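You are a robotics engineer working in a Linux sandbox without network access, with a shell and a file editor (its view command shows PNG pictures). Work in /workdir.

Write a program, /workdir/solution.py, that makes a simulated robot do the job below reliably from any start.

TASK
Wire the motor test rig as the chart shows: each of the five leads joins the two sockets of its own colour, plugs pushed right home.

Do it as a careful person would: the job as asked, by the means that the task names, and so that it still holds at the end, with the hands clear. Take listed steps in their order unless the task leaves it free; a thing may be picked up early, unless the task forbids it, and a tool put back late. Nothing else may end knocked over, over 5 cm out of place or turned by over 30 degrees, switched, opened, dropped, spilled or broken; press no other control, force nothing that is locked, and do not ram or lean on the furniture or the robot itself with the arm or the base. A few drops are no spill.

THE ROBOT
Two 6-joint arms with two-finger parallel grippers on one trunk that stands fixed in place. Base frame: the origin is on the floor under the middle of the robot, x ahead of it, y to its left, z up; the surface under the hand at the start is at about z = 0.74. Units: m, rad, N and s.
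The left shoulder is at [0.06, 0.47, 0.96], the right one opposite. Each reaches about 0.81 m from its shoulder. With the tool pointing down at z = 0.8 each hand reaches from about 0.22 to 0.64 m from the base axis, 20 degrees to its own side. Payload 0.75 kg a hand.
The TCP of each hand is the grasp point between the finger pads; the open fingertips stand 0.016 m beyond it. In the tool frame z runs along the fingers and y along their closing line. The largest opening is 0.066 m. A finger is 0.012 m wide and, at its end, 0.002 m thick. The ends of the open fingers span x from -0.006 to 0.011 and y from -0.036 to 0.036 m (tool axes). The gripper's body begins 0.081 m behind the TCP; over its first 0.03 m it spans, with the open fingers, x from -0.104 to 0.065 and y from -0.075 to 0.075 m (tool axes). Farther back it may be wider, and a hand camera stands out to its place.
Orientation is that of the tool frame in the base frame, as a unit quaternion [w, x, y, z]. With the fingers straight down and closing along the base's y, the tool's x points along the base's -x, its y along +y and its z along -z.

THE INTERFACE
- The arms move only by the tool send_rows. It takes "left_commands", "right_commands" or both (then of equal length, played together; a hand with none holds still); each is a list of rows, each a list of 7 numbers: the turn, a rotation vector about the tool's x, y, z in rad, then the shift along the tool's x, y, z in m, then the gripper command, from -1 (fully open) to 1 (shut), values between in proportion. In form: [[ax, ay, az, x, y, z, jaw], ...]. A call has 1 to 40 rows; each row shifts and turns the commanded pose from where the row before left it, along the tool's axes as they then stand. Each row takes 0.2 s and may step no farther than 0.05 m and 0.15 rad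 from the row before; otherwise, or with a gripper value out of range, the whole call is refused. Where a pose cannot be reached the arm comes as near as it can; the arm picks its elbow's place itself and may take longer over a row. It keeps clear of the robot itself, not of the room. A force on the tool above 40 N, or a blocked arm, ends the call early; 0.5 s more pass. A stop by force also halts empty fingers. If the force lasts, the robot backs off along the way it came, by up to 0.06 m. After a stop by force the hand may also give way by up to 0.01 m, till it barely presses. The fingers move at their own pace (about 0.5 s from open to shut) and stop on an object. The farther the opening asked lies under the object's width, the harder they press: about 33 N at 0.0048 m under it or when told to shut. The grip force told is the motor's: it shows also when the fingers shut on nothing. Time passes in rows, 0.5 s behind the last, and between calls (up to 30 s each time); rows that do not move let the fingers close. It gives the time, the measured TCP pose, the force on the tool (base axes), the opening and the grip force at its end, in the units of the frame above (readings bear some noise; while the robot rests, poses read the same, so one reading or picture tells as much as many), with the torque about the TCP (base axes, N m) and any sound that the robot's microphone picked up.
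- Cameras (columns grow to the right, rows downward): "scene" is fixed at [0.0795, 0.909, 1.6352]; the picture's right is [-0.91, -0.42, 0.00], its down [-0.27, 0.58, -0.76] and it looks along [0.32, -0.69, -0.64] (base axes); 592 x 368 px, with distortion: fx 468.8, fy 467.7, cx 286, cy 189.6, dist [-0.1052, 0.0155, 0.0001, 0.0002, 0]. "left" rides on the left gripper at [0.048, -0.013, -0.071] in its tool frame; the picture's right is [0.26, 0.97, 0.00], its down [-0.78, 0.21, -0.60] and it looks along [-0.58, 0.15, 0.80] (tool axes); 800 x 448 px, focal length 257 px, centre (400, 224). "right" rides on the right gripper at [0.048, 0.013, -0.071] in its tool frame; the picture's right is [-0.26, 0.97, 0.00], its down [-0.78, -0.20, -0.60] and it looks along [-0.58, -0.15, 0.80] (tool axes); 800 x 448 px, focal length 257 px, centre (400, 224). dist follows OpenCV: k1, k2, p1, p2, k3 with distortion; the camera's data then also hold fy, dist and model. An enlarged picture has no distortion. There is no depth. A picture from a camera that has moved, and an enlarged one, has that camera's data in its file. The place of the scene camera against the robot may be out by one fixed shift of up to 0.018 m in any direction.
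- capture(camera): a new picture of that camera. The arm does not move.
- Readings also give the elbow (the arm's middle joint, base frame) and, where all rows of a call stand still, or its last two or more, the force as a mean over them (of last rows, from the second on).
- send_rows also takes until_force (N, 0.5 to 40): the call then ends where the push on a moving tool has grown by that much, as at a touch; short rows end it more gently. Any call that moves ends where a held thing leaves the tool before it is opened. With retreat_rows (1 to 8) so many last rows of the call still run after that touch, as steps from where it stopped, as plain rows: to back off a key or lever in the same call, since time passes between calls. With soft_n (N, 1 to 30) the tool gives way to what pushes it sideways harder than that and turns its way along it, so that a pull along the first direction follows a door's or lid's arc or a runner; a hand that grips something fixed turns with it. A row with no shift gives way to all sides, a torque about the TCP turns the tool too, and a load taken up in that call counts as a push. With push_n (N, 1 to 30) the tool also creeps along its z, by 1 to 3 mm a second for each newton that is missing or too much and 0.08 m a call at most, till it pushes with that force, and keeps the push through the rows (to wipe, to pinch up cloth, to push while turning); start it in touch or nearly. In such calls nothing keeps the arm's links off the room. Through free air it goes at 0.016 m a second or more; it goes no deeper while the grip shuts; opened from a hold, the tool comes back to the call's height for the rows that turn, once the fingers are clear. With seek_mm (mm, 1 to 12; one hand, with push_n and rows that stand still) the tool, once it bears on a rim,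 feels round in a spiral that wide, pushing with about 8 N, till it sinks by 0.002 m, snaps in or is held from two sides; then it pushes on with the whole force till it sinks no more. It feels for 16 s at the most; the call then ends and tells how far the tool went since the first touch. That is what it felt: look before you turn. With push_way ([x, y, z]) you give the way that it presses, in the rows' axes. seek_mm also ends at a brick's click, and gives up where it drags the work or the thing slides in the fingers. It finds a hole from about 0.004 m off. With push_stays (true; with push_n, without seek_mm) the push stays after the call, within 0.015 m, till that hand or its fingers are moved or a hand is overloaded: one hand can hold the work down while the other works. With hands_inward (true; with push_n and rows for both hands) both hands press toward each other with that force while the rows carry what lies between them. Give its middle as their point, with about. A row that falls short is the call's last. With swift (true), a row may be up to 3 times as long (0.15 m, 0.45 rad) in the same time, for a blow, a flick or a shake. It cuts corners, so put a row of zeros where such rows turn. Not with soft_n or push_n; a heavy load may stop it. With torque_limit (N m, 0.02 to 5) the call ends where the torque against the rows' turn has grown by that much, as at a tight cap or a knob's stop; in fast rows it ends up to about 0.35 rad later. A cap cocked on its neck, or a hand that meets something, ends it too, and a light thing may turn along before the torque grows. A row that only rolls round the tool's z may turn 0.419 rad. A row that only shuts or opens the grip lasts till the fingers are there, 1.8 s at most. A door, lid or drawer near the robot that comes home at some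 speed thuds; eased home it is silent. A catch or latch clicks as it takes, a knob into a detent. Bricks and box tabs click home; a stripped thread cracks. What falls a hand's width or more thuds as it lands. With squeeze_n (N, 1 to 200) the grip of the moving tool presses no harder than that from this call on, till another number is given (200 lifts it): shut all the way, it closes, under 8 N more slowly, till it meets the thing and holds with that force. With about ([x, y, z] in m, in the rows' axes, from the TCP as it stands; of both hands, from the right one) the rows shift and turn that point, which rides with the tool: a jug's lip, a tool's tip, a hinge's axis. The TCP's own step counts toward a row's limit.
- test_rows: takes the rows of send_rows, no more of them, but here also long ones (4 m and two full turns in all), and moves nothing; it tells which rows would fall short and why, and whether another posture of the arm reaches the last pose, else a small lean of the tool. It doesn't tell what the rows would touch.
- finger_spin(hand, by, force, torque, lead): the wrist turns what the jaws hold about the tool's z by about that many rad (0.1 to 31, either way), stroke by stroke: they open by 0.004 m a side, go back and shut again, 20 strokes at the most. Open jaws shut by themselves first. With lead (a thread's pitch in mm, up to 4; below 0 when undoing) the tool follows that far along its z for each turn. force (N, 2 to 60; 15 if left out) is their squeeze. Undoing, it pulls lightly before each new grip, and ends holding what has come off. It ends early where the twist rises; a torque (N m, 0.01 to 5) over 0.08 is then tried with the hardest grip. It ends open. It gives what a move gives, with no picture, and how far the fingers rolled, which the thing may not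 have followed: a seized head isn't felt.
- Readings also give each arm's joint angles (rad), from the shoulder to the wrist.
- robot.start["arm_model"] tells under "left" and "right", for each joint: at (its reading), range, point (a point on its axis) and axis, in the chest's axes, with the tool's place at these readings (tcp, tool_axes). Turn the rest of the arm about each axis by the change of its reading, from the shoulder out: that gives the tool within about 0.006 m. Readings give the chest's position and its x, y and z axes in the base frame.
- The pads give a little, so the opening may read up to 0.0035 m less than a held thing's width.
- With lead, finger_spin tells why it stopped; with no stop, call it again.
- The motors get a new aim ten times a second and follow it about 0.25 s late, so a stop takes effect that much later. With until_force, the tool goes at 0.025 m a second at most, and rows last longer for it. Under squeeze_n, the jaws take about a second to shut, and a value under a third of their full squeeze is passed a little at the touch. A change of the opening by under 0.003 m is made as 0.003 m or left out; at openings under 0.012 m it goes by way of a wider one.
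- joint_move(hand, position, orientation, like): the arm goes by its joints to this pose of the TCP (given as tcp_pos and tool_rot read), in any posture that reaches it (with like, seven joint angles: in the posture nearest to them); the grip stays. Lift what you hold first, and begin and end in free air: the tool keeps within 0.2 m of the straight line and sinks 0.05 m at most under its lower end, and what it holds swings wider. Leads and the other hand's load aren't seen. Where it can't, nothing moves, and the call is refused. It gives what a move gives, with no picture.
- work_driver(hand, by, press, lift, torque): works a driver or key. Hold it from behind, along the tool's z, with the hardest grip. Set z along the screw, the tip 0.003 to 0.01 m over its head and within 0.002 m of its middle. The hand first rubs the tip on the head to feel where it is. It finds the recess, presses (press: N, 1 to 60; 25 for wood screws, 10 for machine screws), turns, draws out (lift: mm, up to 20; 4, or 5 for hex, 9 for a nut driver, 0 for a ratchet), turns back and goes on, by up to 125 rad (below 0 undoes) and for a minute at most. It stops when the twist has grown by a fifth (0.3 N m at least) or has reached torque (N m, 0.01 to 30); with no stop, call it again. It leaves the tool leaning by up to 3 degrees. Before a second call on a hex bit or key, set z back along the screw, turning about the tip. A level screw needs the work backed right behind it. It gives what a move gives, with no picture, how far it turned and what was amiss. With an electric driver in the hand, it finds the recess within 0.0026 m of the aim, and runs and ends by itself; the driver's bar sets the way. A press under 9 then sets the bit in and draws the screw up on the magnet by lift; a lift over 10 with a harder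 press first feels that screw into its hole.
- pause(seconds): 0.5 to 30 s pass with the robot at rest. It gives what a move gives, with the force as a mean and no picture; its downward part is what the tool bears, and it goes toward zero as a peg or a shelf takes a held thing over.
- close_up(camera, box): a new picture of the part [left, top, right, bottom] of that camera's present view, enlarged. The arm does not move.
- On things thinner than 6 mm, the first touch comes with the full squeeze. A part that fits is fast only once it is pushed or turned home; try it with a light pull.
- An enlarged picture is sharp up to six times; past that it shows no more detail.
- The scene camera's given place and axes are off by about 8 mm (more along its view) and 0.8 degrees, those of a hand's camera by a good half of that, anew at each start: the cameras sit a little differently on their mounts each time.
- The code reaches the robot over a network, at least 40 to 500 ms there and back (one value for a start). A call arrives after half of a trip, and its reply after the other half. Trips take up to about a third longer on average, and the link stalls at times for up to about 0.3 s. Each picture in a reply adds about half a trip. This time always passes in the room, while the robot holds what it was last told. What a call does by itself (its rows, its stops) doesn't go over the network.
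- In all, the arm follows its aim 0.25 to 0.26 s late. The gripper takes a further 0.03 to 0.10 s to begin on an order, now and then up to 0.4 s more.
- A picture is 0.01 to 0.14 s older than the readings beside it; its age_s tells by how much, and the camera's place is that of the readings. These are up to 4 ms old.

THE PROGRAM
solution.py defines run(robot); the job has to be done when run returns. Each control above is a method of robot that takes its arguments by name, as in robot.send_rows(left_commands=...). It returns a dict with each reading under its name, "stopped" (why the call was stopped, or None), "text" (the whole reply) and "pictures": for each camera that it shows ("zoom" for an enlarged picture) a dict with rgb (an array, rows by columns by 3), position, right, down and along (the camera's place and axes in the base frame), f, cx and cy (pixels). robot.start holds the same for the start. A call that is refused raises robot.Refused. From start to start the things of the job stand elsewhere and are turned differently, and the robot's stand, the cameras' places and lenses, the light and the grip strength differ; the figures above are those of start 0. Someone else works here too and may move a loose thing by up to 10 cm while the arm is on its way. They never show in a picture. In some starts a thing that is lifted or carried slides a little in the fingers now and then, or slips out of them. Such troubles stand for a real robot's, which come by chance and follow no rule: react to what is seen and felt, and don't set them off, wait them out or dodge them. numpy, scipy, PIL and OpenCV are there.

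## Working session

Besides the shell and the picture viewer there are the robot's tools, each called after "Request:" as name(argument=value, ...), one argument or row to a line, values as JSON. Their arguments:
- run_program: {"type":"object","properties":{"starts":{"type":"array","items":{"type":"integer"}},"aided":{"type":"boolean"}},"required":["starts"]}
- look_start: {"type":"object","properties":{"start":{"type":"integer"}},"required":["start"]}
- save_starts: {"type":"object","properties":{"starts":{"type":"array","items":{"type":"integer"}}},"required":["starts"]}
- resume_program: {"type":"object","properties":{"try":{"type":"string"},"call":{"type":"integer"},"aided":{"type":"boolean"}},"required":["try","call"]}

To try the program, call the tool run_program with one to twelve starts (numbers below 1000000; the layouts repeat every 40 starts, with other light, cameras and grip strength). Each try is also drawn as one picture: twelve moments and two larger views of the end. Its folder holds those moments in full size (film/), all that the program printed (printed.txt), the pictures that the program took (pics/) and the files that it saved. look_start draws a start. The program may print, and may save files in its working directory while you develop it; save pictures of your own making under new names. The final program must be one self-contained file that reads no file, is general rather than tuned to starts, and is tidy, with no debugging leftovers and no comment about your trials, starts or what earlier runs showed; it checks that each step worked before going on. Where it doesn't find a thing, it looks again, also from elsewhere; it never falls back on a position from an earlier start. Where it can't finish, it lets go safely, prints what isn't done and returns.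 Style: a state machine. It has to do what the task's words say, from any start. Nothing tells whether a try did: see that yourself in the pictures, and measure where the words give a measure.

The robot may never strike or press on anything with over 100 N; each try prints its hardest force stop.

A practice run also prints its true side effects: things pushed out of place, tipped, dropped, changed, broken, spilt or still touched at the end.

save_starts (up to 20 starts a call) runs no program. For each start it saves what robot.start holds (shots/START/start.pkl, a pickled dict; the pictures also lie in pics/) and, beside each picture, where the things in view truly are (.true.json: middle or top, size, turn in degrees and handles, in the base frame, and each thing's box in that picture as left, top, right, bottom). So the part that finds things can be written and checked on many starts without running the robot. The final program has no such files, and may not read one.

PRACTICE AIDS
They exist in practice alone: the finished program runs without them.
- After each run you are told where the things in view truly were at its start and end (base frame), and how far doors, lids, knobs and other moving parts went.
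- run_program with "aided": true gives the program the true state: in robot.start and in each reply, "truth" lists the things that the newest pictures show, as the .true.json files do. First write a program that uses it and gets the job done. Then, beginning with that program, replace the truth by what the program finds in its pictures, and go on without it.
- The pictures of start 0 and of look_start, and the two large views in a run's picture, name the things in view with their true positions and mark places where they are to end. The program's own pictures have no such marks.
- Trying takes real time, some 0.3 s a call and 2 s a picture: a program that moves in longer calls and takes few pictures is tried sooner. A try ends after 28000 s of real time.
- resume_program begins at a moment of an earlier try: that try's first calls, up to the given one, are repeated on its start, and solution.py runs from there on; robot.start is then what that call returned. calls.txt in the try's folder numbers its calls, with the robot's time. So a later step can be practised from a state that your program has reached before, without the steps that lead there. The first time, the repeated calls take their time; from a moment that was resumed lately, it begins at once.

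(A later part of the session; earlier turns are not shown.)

Request:
run_program(
  starts=[9,18,20,22,23,24,25,26,29,4,5,13],
  aided=true,
)

```text
start 9: the program ran to its end; ended at 1071 s after 641 calls; force stops 1, the hardest at 40 N; side effects: none; picture: runs/019_start9/film.png
truly, at the start (base frame, m): blue lead middle [0.253, -0.02, 0.742]; blue plug middle [0.239, 0.149, 0.745], turned 5.0 degrees; blue plug middle [0.267, -0.188, 0.745], turned 5.0 degrees; red lead middle [0.428, -0.202, 0.742]; red plug middle [0.457, -0.035, 0.745], turned 164.0 degrees; red plug middle [0.399, -0.368, 0.745], turned -8.0 degrees; green lead middle [0.332, -0.154, 0.743]; green plug middle [0.351, 0.014, 0.746], turned -29.0 degrees; green plug middle [0.315, -0.322, 0.745], turned 175.0 degrees; black lead middle [0.355, -0.08, 0.742]; black plug middle [0.331, 0.087, 0.745], turned -174.0 degrees; black plug middle [0.381, -0.247, 0.745], turned 9.0 degrees; yellow lead middle [0.401, -0.038, 0.742]; yellow plug middle [0.381, 0.13, 0.745], turned -175.0 degrees; yellow plug middle [0.422, -0.205, 0.745], turned 8.0 degrees; wiring chart middle [0.695, -0.11, 0.873], turned -90.0 degrees
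truly, at the end (base frame, m): blue lead middle [0.426, -0.213, 0.775]; blue plug middle [0.484, -0.085, 0.778], turned 156.0 degrees; blue plug middle [0.484, -0.336, 0.778], turned 83.0 degrees; red lead middle [0.403, 0.036, 0.766]; red plug middle [0.484, 0.121, 0.778], turned 90.0 degrees; red plug middle [0.484, -0.044, 0.778], turned 90.0 degrees; green lead middle [0.397, -0.23, 0.762]; green plug middle [0.484, -0.167, 0.778], turned -14.0 degrees; green plug middle [0.484, -0.295, 0.778], turned 91.0 degrees; black lead middle [0.394, 0.039, 0.761]; black plug middle [0.484, 0.08, 0.778], turned -89.0 degrees; black plug middle [0.484, -0.003, 0.778], turned -90.0 degrees; yellow lead middle [0.401, -0.174, 0.761]; yellow plug middle [0.484, -0.126, 0.778], turned 87.0 degrees; yellow plug middle [0.484, -0.254, 0.778], turned -90.0 degrees; scrap tray middle [0.45, -0.575, 0.751], turned -90.0 degrees
push: stopped in row 3 (right hand): the force on the tool passed its limit at 40 N (the readings are from after the stop); the commanded pose is now the measured one
seated 10 picks 14 troubles 0 real 1368 cpu 26

start 18: the program ran to its end; ended at 1269 s after 816 calls; force stops 1, the hardest at 40 N; side effects: none; picture: runs/019_start18/film.png
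truly, at the start (base frame, m): blue lead middle [0.324, 0.004, 0.742]; blue plug middle [0.343, 0.172, 0.745], turned -6.0 degrees; blue plug middle [0.306, -0.164, 0.745], turned -6.0 degrees; red lead middle [0.411, 0.074, 0.742]; red plug middle [0.463, 0.234, 0.745], turned 145.0 degrees; red plug middle [0.377, -0.093, 0.745], turned 121.0 degrees; green lead middle [0.408, -0.141, 0.742]; green plug middle [0.407, 0.028, 0.745], turned 179.0 degrees; green plug middle [0.41, -0.31, 0.745], turned 2.0 degrees; black lead middle [0.461, -0.149, 0.742]; black plug middle [0.44, 0.019, 0.745], turned -173.0 degrees; black plug middle [0.484, -0.316, 0.745], turned 7.0 degrees; yellow lead middle [0.501, 0.016, 0.742]; yellow plug middle [0.521, 0.184, 0.745], turned 168.0 degrees; yellow plug middle [0.487, -0.152, 0.745], turned -4.0 degrees; wiring chart middle [0.748, -0.052, 0.873], turned -91.0 degrees
truly, at the end (base frame, m): blue lead middle [0.477, -0.163, 0.776]; blue plug middle [0.533, -0.035, 0.778], turned -90.0 degrees; blue plug middle [0.534, -0.286, 0.778], turned -89.0 degrees; red lead middle [0.449, 0.087, 0.765]; red plug middle [0.534, 0.171, 0.778], turned -67.0 degrees; red plug middle [0.534, 0.007, 0.778], turned 89.0 degrees; green lead middle [0.449, -0.186, 0.759]; green plug middle [0.534, -0.117, 0.778], turned 71.0 degrees; green plug middle [0.534, -0.245, 0.778], turned 94.0 degrees; black lead middle [0.441, 0.09, 0.765]; black plug middle [0.534, 0.13, 0.778], turned -92.0 degrees; black plug middle [0.534, 0.047, 0.778], turned -90.0 degrees; yellow lead middle [0.448, -0.137, 0.759]; yellow plug middle [0.534, -0.076, 0.778], turned 88.0 degrees; yellow plug middle [0.534, -0.204, 0.778], turned 98.0 degrees; clutch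 nut middle [0.36, -0.62, 0.746], turned -90.0 degrees
lift: stopped in row 6 (right hand): the force on the tool passed its limit at 40 N (the readings are from after the stop); the commanded pose is now the measured one
seated 10 picks 23 troubles 1 real 1720 cpu 33

start 20: the program ran to its end; ended at 991 s after 591 calls; force stops 0; side effects: none; picture: runs/019_start20/film.png
truly, at the start (base frame, m): blue lead middle [0.273, -0.028, 0.742]; blue plug middle [0.28, 0.141, 0.745], turned -2.0 degrees; blue plug middle [0.266, -0.197, 0.745], turned -2.0 degrees; red lead middle [0.32, 0.099, 0.742]; red plug middle [0.331, 0.268, 0.745], turned 170.0 degrees; red plug middle [0.309, -0.069, 0.745], turned -4.0 degrees; green lead middle [0.35, 0.206, 0.742]; green plug middle [0.344, 0.375, 0.745], turned -178.0 degrees; green plug middle [0.357, 0.037, 0.745], turned 3.0 degrees; black lead middle [0.473, 0.15, 0.742]; black plug middle [0.459, 0.318, 0.745], turned -176.0 degrees; black plug middle [0.489, -0.019, 0.745], turned 6.0 degrees; yellow lead middle [0.44, -0.036, 0.742]; yellow plug middle [0.448, 0.133, 0.745], turned 176.0 degrees; yellow plug middle [0.434, -0.205, 0.745], turned -1.0 degrees
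truly, at the end (base frame, m): blue lead middle [0.426, -0.012, 0.774]; blue plug middle [0.484, 0.115, 0.778], turned -97.0 degrees; blue plug middle [0.484, -0.136, 0.778], turned -78.0 degrees; red lead middle [0.4, 0.239, 0.764]; red plug middle [0.484, 0.321, 0.778], turned 89.0 degrees; red plug middle [0.484, 0.156, 0.778], turned -96.0 degrees; green lead middle [0.396, -0.025, 0.758]; green plug middle [0.484, 0.033, 0.778], turned -90.0 degrees; green plug middle [0.484, -0.095, 0.778], turned -91.0 degrees; black lead middle [0.399, 0.241, 0.76]; black plug middle [0.484, 0.28, 0.778], turned -90.0 degrees; black plug middle [0.484, 0.197, 0.778], turned -89.0 degrees; yellow lead middle [0.401, 0.019, 0.76]; yellow plug middle [0.484, 0.074, 0.778], turned -89.0 degrees; yellow plug middle [0.484, -0.053, 0.778], turned 89.0 degrees; clutch nut middle [0.31, -0.47, 0.746], turned -90.0 degrees
fetch: stopped in row 14 (right hand): the held thing left the tool; the commanded pose is now the measured one
seated 10 picks 15 troubles 1 real 1290 cpu 25

start 22: the program ran to its end; ended at 1293 s after 620 calls; force stops 0; side effects: none; picture: runs/019_start22/film.png
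truly, at the start (base frame, m): blue lead middle [0.246, 0.04, 0.742]; blue plug middle [0.229, 0.208, 0.745], turned 6.0 degrees; blue plug middle [0.263, -0.129, 0.745], turned -73.0 degrees; red lead middle [0.341, 0.114, 0.742]; red plug middle [0.349, 0.283, 0.745], turned 173.0 degrees; red plug middle [0.333, -0.055, 0.745], turned -1.0 degrees; green lead middle [0.368, -0.039, 0.742]; green plug middle [0.352, 0.129, 0.745], turned -174.0 degrees; green plug middle [0.385, -0.207, 0.745], turned 7.0 degrees; black lead middle [0.473, -0.023, 0.742]; black plug middle [0.482, 0.145, 0.745], turned 176.0 degrees; black plug middle [0.465, -0.192, 0.745], turned -2.0 degrees; yellow lead middle [0.392, 0.066, 0.742]; yellow plug middle [0.394, 0.234, 0.745], turned 174.0 degrees; yellow plug middle [0.427, -0.097, 0.745], turned 150.0 degrees; wiring chart middle [0.691, 0.056, 0.873], turned -90.0 degrees
truly, at the end (base frame, m): blue lead middle [0.426, -0.063, 0.773]; blue plug middle [0.484, 0.065, 0.778], turned 91.0 degrees; blue plug middle [0.484, -0.186, 0.778], turned -107.0 degrees; red lead middle [0.369, 0.146, 0.754]; red plug middle [0.347, 0.287, 0.745], turned 172.0 degrees; red plug middle [0.484, 0.106, 0.778], turned -93.0 degrees; green lead middle [0.398, -0.081, 0.759]; green plug middle [0.484, -0.017, 0.778], turned 90.0 degrees; green plug middle [0.484, -0.145, 0.778], turned -105.0 degrees; black lead middle [0.335, 0.132, 0.766]; black plug middle [0.34, 0.11, 0.748], turned -114.0 degrees; black plug middle [0.484, 0.147, 0.778], turned -64.0 degrees; yellow lead middle [0.393, 0.0, 0.751]; yellow plug middle [0.389, 0.163, 0.745], turned -7.0 degrees; yellow plug middle [0.484, -0.104, 0.778], turned 78.0 degrees; clutch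 nut middle [0.31, -0.52, 0.746], turned -90.0 degrees
not done: socket 1 from the left (red, +) has no plug
not done: socket 2 from the left (black, -) has no plug
not done: socket 6 from the left (yellow, B) has no plug
seated 7 picks 61 troubles 0 real 1408 cpu 60

start 23: the program ran to its end; ended at 828 s after 549 calls; force stops 0; side effects: none; picture: runs/019_start23/film.png
truly, at the start (base frame, m): blue lead middle [0.273, -0.097, 0.742]; blue plug middle [0.268, 0.072, 0.745], turned 2.0 degrees; blue plug middle [0.279, -0.266, 0.745], turned 2.0 degrees; red lead middle [0.45, 0.105, 0.742]; red plug middle [0.446, 0.274, 0.745], turned 175.0 degrees; red plug middle [0.453, -0.064, 0.745], turned 3.0 degrees; green lead middle [0.325, 0.051, 0.742]; green plug middle [0.299, 0.218, 0.745], turned -171.0 degrees; green plug middle [0.352, -0.115, 0.745], turned 10.0 degrees; black lead middle [0.398, 0.044, 0.742]; black plug middle [0.395, 0.213, 0.745], turned -180.0 degrees; black plug middle [0.403, -0.125, 0.745], turned 2.0 degrees; yellow lead middle [0.444, -0.109, 0.742]; yellow plug middle [0.436, 0.06, 0.745], turned 165.0 degrees; yellow plug middle [0.461, -0.278, 0.745], turned 19.0 degrees; wiring chart middle [0.696, 0.008, 0.873], turned -90.0 degrees
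truly, at the end (base frame, m): blue lead middle [0.426, -0.113, 0.774]; blue plug middle [0.484, 0.015, 0.778], turned 93.0 degrees; blue plug middle [0.484, -0.236, 0.778], turned -114.0 degrees; red lead middle [0.401, 0.135, 0.762]; red plug middle [0.484, 0.221, 0.778], turned 88.0 degrees; red plug middle [0.484, 0.056, 0.778], turned 89.0 degrees; green lead middle [0.397, -0.129, 0.762]; green plug middle [0.484, -0.067, 0.778], turned 87.0 degrees; green plug middle [0.484, -0.195, 0.778], turned -109.0 degrees; black lead middle [0.397, 0.138, 0.758]; black plug middle [0.484, 0.18, 0.778], turned -83.0 degrees; black plug middle [0.484, 0.097, 0.778], turned -139.0 degrees; yellow lead middle [0.403, -0.084, 0.756]; yellow plug middle [0.484, -0.026, 0.778], turned 91.0 degrees; yellow plug middle [0.484, -0.154, 0.778], turned 96.0 degrees; clutch nut middle [0.31, -0.57, 0.746], turned -90.0 degrees
seated 10 picks 13 troubles 0 real 1088 cpu 22

start 24: the program ran to its end; ended at 1404 s after 797 calls; force stops 0; side effects: none; picture: runs/019_start24/film.png
truly, at the start (base frame, m): blue lead middle [0.355, -0.103, 0.742]; blue plug middle [0.305, 0.059, 0.745], turned 18.0 degrees; blue plug middle [0.404, -0.265, 0.745], turned 16.0 degrees; red lead middle [0.384, 0.128, 0.742]; red plug middle [0.397, 0.296, 0.745], turned -158.0 degrees; red plug middle [0.373, -0.039, 0.745], turned -11.0 degrees; green lead middle [0.395, -0.01, 0.742]; green plug middle [0.391, 0.158, 0.745], turned -176.0 degrees; green plug middle [0.384, -0.178, 0.745], turned 0.0 degrees; black lead middle [0.516, 0.19, 0.742]; black plug middle [0.51, 0.358, 0.745], turned -179.0 degrees; black plug middle [0.524, 0.021, 0.745], turned 3.0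 degrees; yellow lead middle [0.482, 0.062, 0.742]; yellow plug middle [0.474, 0.23, 0.745], turned -179.0 degrees; yellow plug middle [0.492, -0.107, 0.745], turned 58.0 degrees; scrap tray middle [0.5, -0.425, 0.751], turned -90.0 degrees
truly, at the end (base frame, m): blue lead middle [0.485, -0.054, 0.778]; blue plug middle [0.534, 0.065, 0.778], turned -89.0 degrees; blue plug middle [0.534, -0.186, 0.778], turned 89.0 degrees; red lead middle [0.451, 0.188, 0.762]; red plug middle [0.534, 0.271, 0.778], turned 1.0 degrees; red plug middle [0.534, 0.106, 0.778], turned 93.0 degrees; green lead middle [0.455, -0.091, 0.762]; green plug middle [0.534, -0.017, 0.778], turned -90.0 degrees; green plug middle [0.534, -0.145, 0.778], turned 158.0 degrees; black lead middle [0.446, 0.188, 0.76]; black plug middle [0.534, 0.23, 0.778], turned 85.0 degrees; black plug middle [0.534, 0.147, 0.778], turned 84.0 degrees; yellow lead middle [0.462, -0.072, 0.763]; yellow plug middle [0.534, 0.024, 0.778], turned 91.0 degrees; yellow plug middle [0.534, -0.104, 0.778], turned -91.0 degrees; clutch nut middle [0.36, -0.52, 0.746], turned -90.0 degrees
seated 10 picks 23 troubles 0 real 1641 cpu 42

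start 25: the program ran to its end; ended at 636 s after 426 calls; force stops 0; side effects: none; picture: runs/019_start25/film.png
truly, at the start (base frame, m): blue lead middle [0.285, 0.012, 0.742]; blue plug middle [0.283, 0.181, 0.745], turned 1.0 degrees; blue plug middle [0.286, -0.157, 0.745], turned 0.0 degrees; red lead middle [0.304, 0.132, 0.742]; red plug middle [0.289, 0.301, 0.745], turned 179.0 degrees; red plug middle [0.32, -0.036, 0.745], turned 7.0 degrees; green lead middle [0.379, -0.061, 0.742]; green plug middle [0.361, 0.107, 0.745], turned -174.0 degrees; green plug middle [0.396, -0.229, 0.745], turned 7.0 degrees; black lead middle [0.41, 0.11, 0.742]; black plug middle [0.436, 0.277, 0.745], turned 170.0 degrees; black plug middle [0.394, -0.058, 0.745], turned 0.0 degrees; yellow lead middle [0.457, -0.047, 0.742]; yellow plug middle [0.466, 0.122, 0.745], turned 176.0 degrees; yellow plug middle [0.45, -0.216, 0.745], turned -1.0 degrees; scrap tray middle [0.45, -0.425, 0.751], turned -90.0 degrees
truly, at the end (base frame, m): blue lead middle [0.423, -0.062, 0.774]; blue plug middle [0.484, 0.065, 0.778], turned -93.0 degrees; blue plug middle [0.484, -0.186, 0.778], turned 91.0 degrees; red lead middle [0.4, 0.189, 0.765]; red plug middle [0.484, 0.271, 0.778], turned 93.0 degrees; red plug middle [0.484, 0.106, 0.778], turned -119.0 degrees; green lead middle [0.413, -0.061, 0.771]; green plug middle [0.484, -0.017, 0.778], turned -90.0 degrees; green plug middle [0.484, -0.145, 0.778], turned -87.0 degrees; black lead middle [0.395, 0.185, 0.76]; black plug middle [0.484, 0.23, 0.778], turned 86.0 degrees; black plug middle [0.484, 0.147, 0.778], turned -83.0 degrees; yellow lead middle [0.398, -0.043, 0.759]; yellow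 plug middle [0.484, 0.024, 0.778], turned -90.0 degrees; yellow plug middle [0.484, -0.104, 0.778], turned -90.0 degrees; clutch nut middle [0.31, -0.52, 0.746], turned -90.0 degrees
seated 10 picks 10 troubles 0 real 823 cpu 14

start 26: the program ran to its end; ended at 999 s after 629 calls; force stops 0; side effects: none; picture: runs/019_start26/film.png
truly, at the start (base frame, m): blue lead middle [0.261, 0.04, 0.742]; blue plug middle [0.279, 0.208, 0.745], turned -5.0 degrees; blue plug middle [0.243, -0.128, 0.745], turned -6.0 degrees; red lead middle [0.386, 0.072, 0.744]; red plug middle [0.348, 0.236, 0.745], turned 178.0 degrees; red plug middle [0.423, -0.091, 0.745], turned 10.0 degrees; green lead middle [0.32, -0.166, 0.742]; green plug middle [0.29, 0.0, 0.745], turned -170.0 degrees; green plug middle [0.351, -0.332, 0.745], turned 11.0 degrees; black lead middle [0.375, 0.092, 0.742]; black plug middle [0.402, 0.258, 0.745], turned 177.0 degrees; black plug middle [0.348, -0.075, 0.745], turned -13.0 degrees; yellow lead middle [0.438, -0.155, 0.742]; yellow plug middle [0.441, 0.013, 0.745], turned 11.0 degrees; yellow plug middle [0.441, -0.325, 0.745], turned 168.0 degrees; scrap tray middle [0.4, -0.525, 0.751], turned -90.0 degrees
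truly, at the end (base frame, m): blue lead middle [0.375, -0.163, 0.775]; blue plug middle [0.434, -0.035, 0.778], turned -89.0 degrees; blue plug middle [0.434, -0.286, 0.778], turned -90.0 degrees; red lead middle [0.351, 0.089, 0.76]; red plug middle [0.434, 0.171, 0.778], turned -9.0 degrees; red plug middle [0.434, 0.006, 0.778], turned -90.0 degrees; green lead middle [0.349, -0.179, 0.758]; green plug middle [0.434, -0.117, 0.778], turned 90.0 degrees; green plug middle [0.434, -0.245, 0.778], turned 89.0 degrees; black lead middle [0.35, 0.086, 0.76]; black plug middle [0.434, 0.13, 0.778], turned -69.0 degrees; black plug middle [0.434, 0.047, 0.778], turned 70.0 degrees; yellow lead middle [0.346, -0.145, 0.762]; yellow plug middle [0.434, -0.076, 0.778], turned -90.0 degrees; yellow plug middle [0.434, -0.204, 0.778], turned -90.0 degrees; scrap tray middle [0.4, -0.525, 0.751], turned -90.0 degrees
seated 10 picks 14 troubles 0 real 1331 cpu 27

start 29: the program ran to its end; ended at 1171 s after 673 calls; force stops 2, the hardest at 40 N; side effects: none; picture: runs/019_start29/film.png
truly, at the start (base frame, m): blue lead middle [0.308, 0.172, 0.742]; blue plug middle [0.313, 0.341, 0.745], turned -1.0 degrees; blue plug middle [0.302, 0.003, 0.745], turned -2.0 degrees; red lead middle [0.492, 0.223, 0.743]; red plug middle [0.44, 0.385, 0.745], turned 178.0 degrees; red plug middle [0.51, 0.055, 0.745], turned 37.0 degrees; green lead middle [0.371, 0.054, 0.742]; green plug middle [0.401, 0.221, 0.745], turned 170.0 degrees; green plug middle [0.343, -0.112, 0.745], turned -9.0 degrees; black lead middle [0.437, 0.141, 0.742]; black plug middle [0.443, 0.31, 0.745], turned 177.0 degrees; black plug middle [0.432, -0.028, 0.745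], turned -1.0 degrees; yellow lead middle [0.459, 0.044, 0.742]; yellow plug middle [0.474, 0.212, 0.745], turned 173.0 degrees; yellow plug middle [0.445, -0.125, 0.745], turned -4.0 degrees; scrap tray middle [0.5, -0.375, 0.751], turned -90.0 degrees
truly, at the end (base frame, m): blue lead middle [0.477, -0.013, 0.771]; blue plug middle [0.534, 0.115, 0.778], turned -93.0 degrees; blue plug middle [0.534, -0.136, 0.778], turned -89.0 degrees; red lead middle [0.511, 0.24, 0.782]; red plug middle [0.534, 0.321, 0.778], turned 89.0 degrees; red plug middle [0.534, 0.156, 0.778], turned 100.0 degrees; green lead middle [0.504, 0.015, 0.782]; green plug middle [0.534, 0.034, 0.778], turned -92.0 degrees; green plug middle [0.534, -0.094, 0.778], turned -90.0 degrees; black lead middle [0.501, 0.175, 0.78]; black plug middle [0.533, 0.279, 0.778], turned 89.0 degrees; black plug middle [0.533, 0.196, 0.778], turned 43.0 degrees; yellow lead middle [0.486, 0.055, 0.77]; yellow plug middle [0.534, 0.075, 0.778], turned -90.0 degrees; yellow plug middle [0.534, -0.054, 0.778], turned -91.0 degrees; clutch nut middle [0.36, -0.47, 0.746], turned -90.0 degrees
push: stopped in row 6 (left hand): the force on the tool passed its limit at 40 N (the readings are from after the stop); the commanded pose is now the measured one
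fetch: the arm is held back
recover: the arm is held back
push: stopped in row 2 (right hand): the force on the tool passed its limit at 40 N (the readings are from after the stop); the commanded pose is now the measured one
seated 10 picks 15 troubles 2 real 1773 cpu 30

start 4: the program ran to its end; ended at 800 s after 525 calls; force stops 0; side effects: none; picture: runs/019_start4/film.png
truly, at the start (base frame, m): blue lead middle [0.226, 0.111, 0.745]; blue plug middle [0.247, 0.277, 0.746], turned 179.0 degrees; blue plug middle [0.222, -0.057, 0.746], turned 5.0 degrees; red lead middle [0.236, -0.014, 0.743]; red plug middle [0.264, 0.143, 0.746], turned -109.0 degrees; red plug middle [0.253, -0.18, 0.745], turned -172.0 degrees; green lead middle [0.32, 0.129, 0.742]; green plug middle [0.328, 0.298, 0.745], turned 178.0 degrees; green plug middle [0.314, -0.04, 0.745], turned -1.0 degrees; black lead middle [0.388, 0.1, 0.742]; black plug middle [0.368, 0.268, 0.745], turned -177.0 degrees; black plug middle [0.409, -0.068, 0.745], turned 9.0 degrees; yellow lead middle [0.386, -0.029, 0.744]; yellow plug middle [0.416, 0.137, 0.746], turned -125.0 degrees; yellow plug middle [0.369, -0.197, 0.745], turned -2.0 degrees; wiring chart middle [0.645, 0.04, 0.873], turned -90.0 degrees
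truly, at the end (base frame, m): blue lead middle [0.384, -0.068, 0.776]; blue plug middle [0.434, 0.065, 0.778], turned -89.0 degrees; blue plug middle [0.434, -0.186, 0.778], turned -52.0 degrees; red lead middle [0.357, 0.197, 0.765]; red plug middle [0.434, 0.271, 0.778], turned 91.0 degrees; red plug middle [0.434, 0.106, 0.778], turned -85.0 degrees; green lead middle [0.348, -0.079, 0.757]; green plug middle [0.434, -0.017, 0.778], turned -90.0 degrees; green plug middle [0.434, -0.145, 0.778], turned -90.0 degrees; black lead middle [0.38, 0.144, 0.76]; black plug middle [0.434, 0.229, 0.778], turned -90.0 degrees; black plug middle [0.434, 0.147, 0.778], turned 89.0 degrees; yellow lead middle [0.374, -0.002, 0.762]; yellow plug middle [0.434, 0.024, 0.778], turned -89.0 degrees; yellow plug middle [0.434, -0.104, 0.778], turned -90.0 degrees; clutch nut middle [0.26, -0.52, 0.746], turned -90.0 degrees
seated 10 picks 13 troubles 0 real 1132 cpu 21

start 5: the program ran to its end; ended at 946 s after 519 calls; force stops 0; side effects: none; picture: runs/019_start5/film.png
truly, at the start (base frame, m): blue lead middle [0.275, -0.099, 0.742]; blue plug middle [0.275, 0.07, 0.745], turned 1.0 degrees; blue plug middle [0.275, -0.268, 0.745], turned 0.0 degrees; red lead middle [0.317, 0.046, 0.742]; red plug middle [0.328, 0.214, 0.745], turned 171.0 degrees; red plug middle [0.307, -0.123, 0.745], turned -1.0 degrees; green lead middle [0.335, -0.101, 0.742]; green plug middle [0.357, 0.067, 0.745], turned 173.0 degrees; green plug middle [0.315, -0.269, 0.745], turned -6.0 degrees; black lead middle [0.39, 0.093, 0.742]; black plug middle [0.389, 0.261, 0.745], turned 180.0 degrees; black plug middle [0.392, -0.077, 0.745], turned 2.0 degrees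; yellow lead middle [0.409, -0.013, 0.742]; yellow plug middle [0.418, 0.156, 0.745], turned 158.0 degrees; yellow plug middle [0.389, -0.181, 0.745], turned -43.0 degrees; wiring chart middle [0.695, -0.01, 0.873], turned -90.0 degrees
truly, at the end (base frame, m): blue lead middle [0.426, -0.113, 0.775]; blue plug middle [0.484, 0.015, 0.778], turned 93.0 degrees; blue plug middle [0.484, -0.236, 0.778], turned -98.0 degrees; red lead middle [0.399, 0.14, 0.769]; red plug middle [0.484, 0.221, 0.778], turned 87.0 degrees; red plug middle [0.484, 0.056, 0.778], turned 87.0 degrees; green lead middle [0.397, -0.13, 0.762]; green plug middle [0.484, -0.067, 0.778], turned 88.0 degrees; green plug middle [0.484, -0.195, 0.778], turned -121.0 degrees; black lead middle [0.394, 0.138, 0.765]; black plug middle [0.484, 0.18, 0.778], turned 90.0 degrees; black plug middle [0.484, 0.097, 0.778], turned 90.0 degrees; yellow lead middle [0.397, -0.09, 0.759]; yellow plug middle [0.484, -0.026, 0.778], turned -90.0 degrees; yellow plug middle [0.484, -0.154, 0.778], turned -171.0 degrees; clutch nut middle [0.31, -0.57, 0.746], turned -90.0 degrees
seated 10 picks 11 troubles 0 real 1170 cpu 22

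start 13: the program ran to its end; ended at 822 s after 510 calls; force stops 0; side effects: none; picture: runs/019_start13/film.png
truly, at the start (base frame, m): blue lead middle [0.252, 0.033, 0.742]; blue plug middle [0.227, 0.2, 0.745], turned 9.0 degrees; blue plug middle [0.276, -0.134, 0.745], turned 8.0 degrees; red lead middle [0.325, -0.021, 0.742]; red plug middle [0.326, 0.147, 0.745], turned -96.0 degrees; red plug middle [0.312, -0.187, 0.745], turned -8.0 degrees; green lead middle [0.319, -0.008, 0.744]; green plug middle [0.272, 0.155, 0.745], turned 169.0 degrees; green plug middle [0.365, -0.171, 0.745], turned -26.0 degrees; black lead middle [0.458, 0.05, 0.742]; black plug middle [0.454, 0.219, 0.745], turned -179.0 degrees; black plug middle [0.463, -0.119, 0.745], turned 2.0 degrees; yellow lead middle [0.422, -0.048, 0.742]; yellow plug middle [0.418, 0.121, 0.745], turned 180.0 degrees; yellow plug middle [0.427, -0.217, 0.745], turned 3.0 degrees; wiring chart middle [0.695, -0.01, 0.873], turned -90.0 degrees
truly, at the end (base frame, m): blue lead middle [0.426, -0.113, 0.775]; blue plug middle [0.484, 0.015, 0.778], turned 93.0 degrees; blue plug middle [0.484, -0.236, 0.778], turned -102.0 degrees; red lead middle [0.401, 0.137, 0.763]; red plug middle [0.484, 0.221, 0.778], turned -89.0 degrees; red plug middle [0.484, 0.056, 0.778], turned 88.0 degrees; green lead middle [0.401, -0.121, 0.762]; green plug middle [0.484, -0.067, 0.778], turned -89.0 degrees; green plug middle [0.484, -0.195, 0.778], turned -160.0 degrees; black lead middle [0.396, 0.132, 0.759]; black plug middle [0.484, 0.18, 0.778], turned -82.0 degrees; black plug middle [0.484, 0.097, 0.778], turned 89.0 degrees; yellow lead middle [0.406, -0.086, 0.761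]; yellow plug middle [0.484, -0.026, 0.778], turned -90.0 degrees; yellow plug middle [0.484, -0.154, 0.778], turned 90.0 degrees; clutch nut middle [0.31, -0.57, 0.746], turned -90.0 degrees
lift: stopped in row 7 (left hand): the held thing left the tool; the commanded pose is now the measured one
seated 10 picks 13 troubles 1 real 989 cpu 21
```

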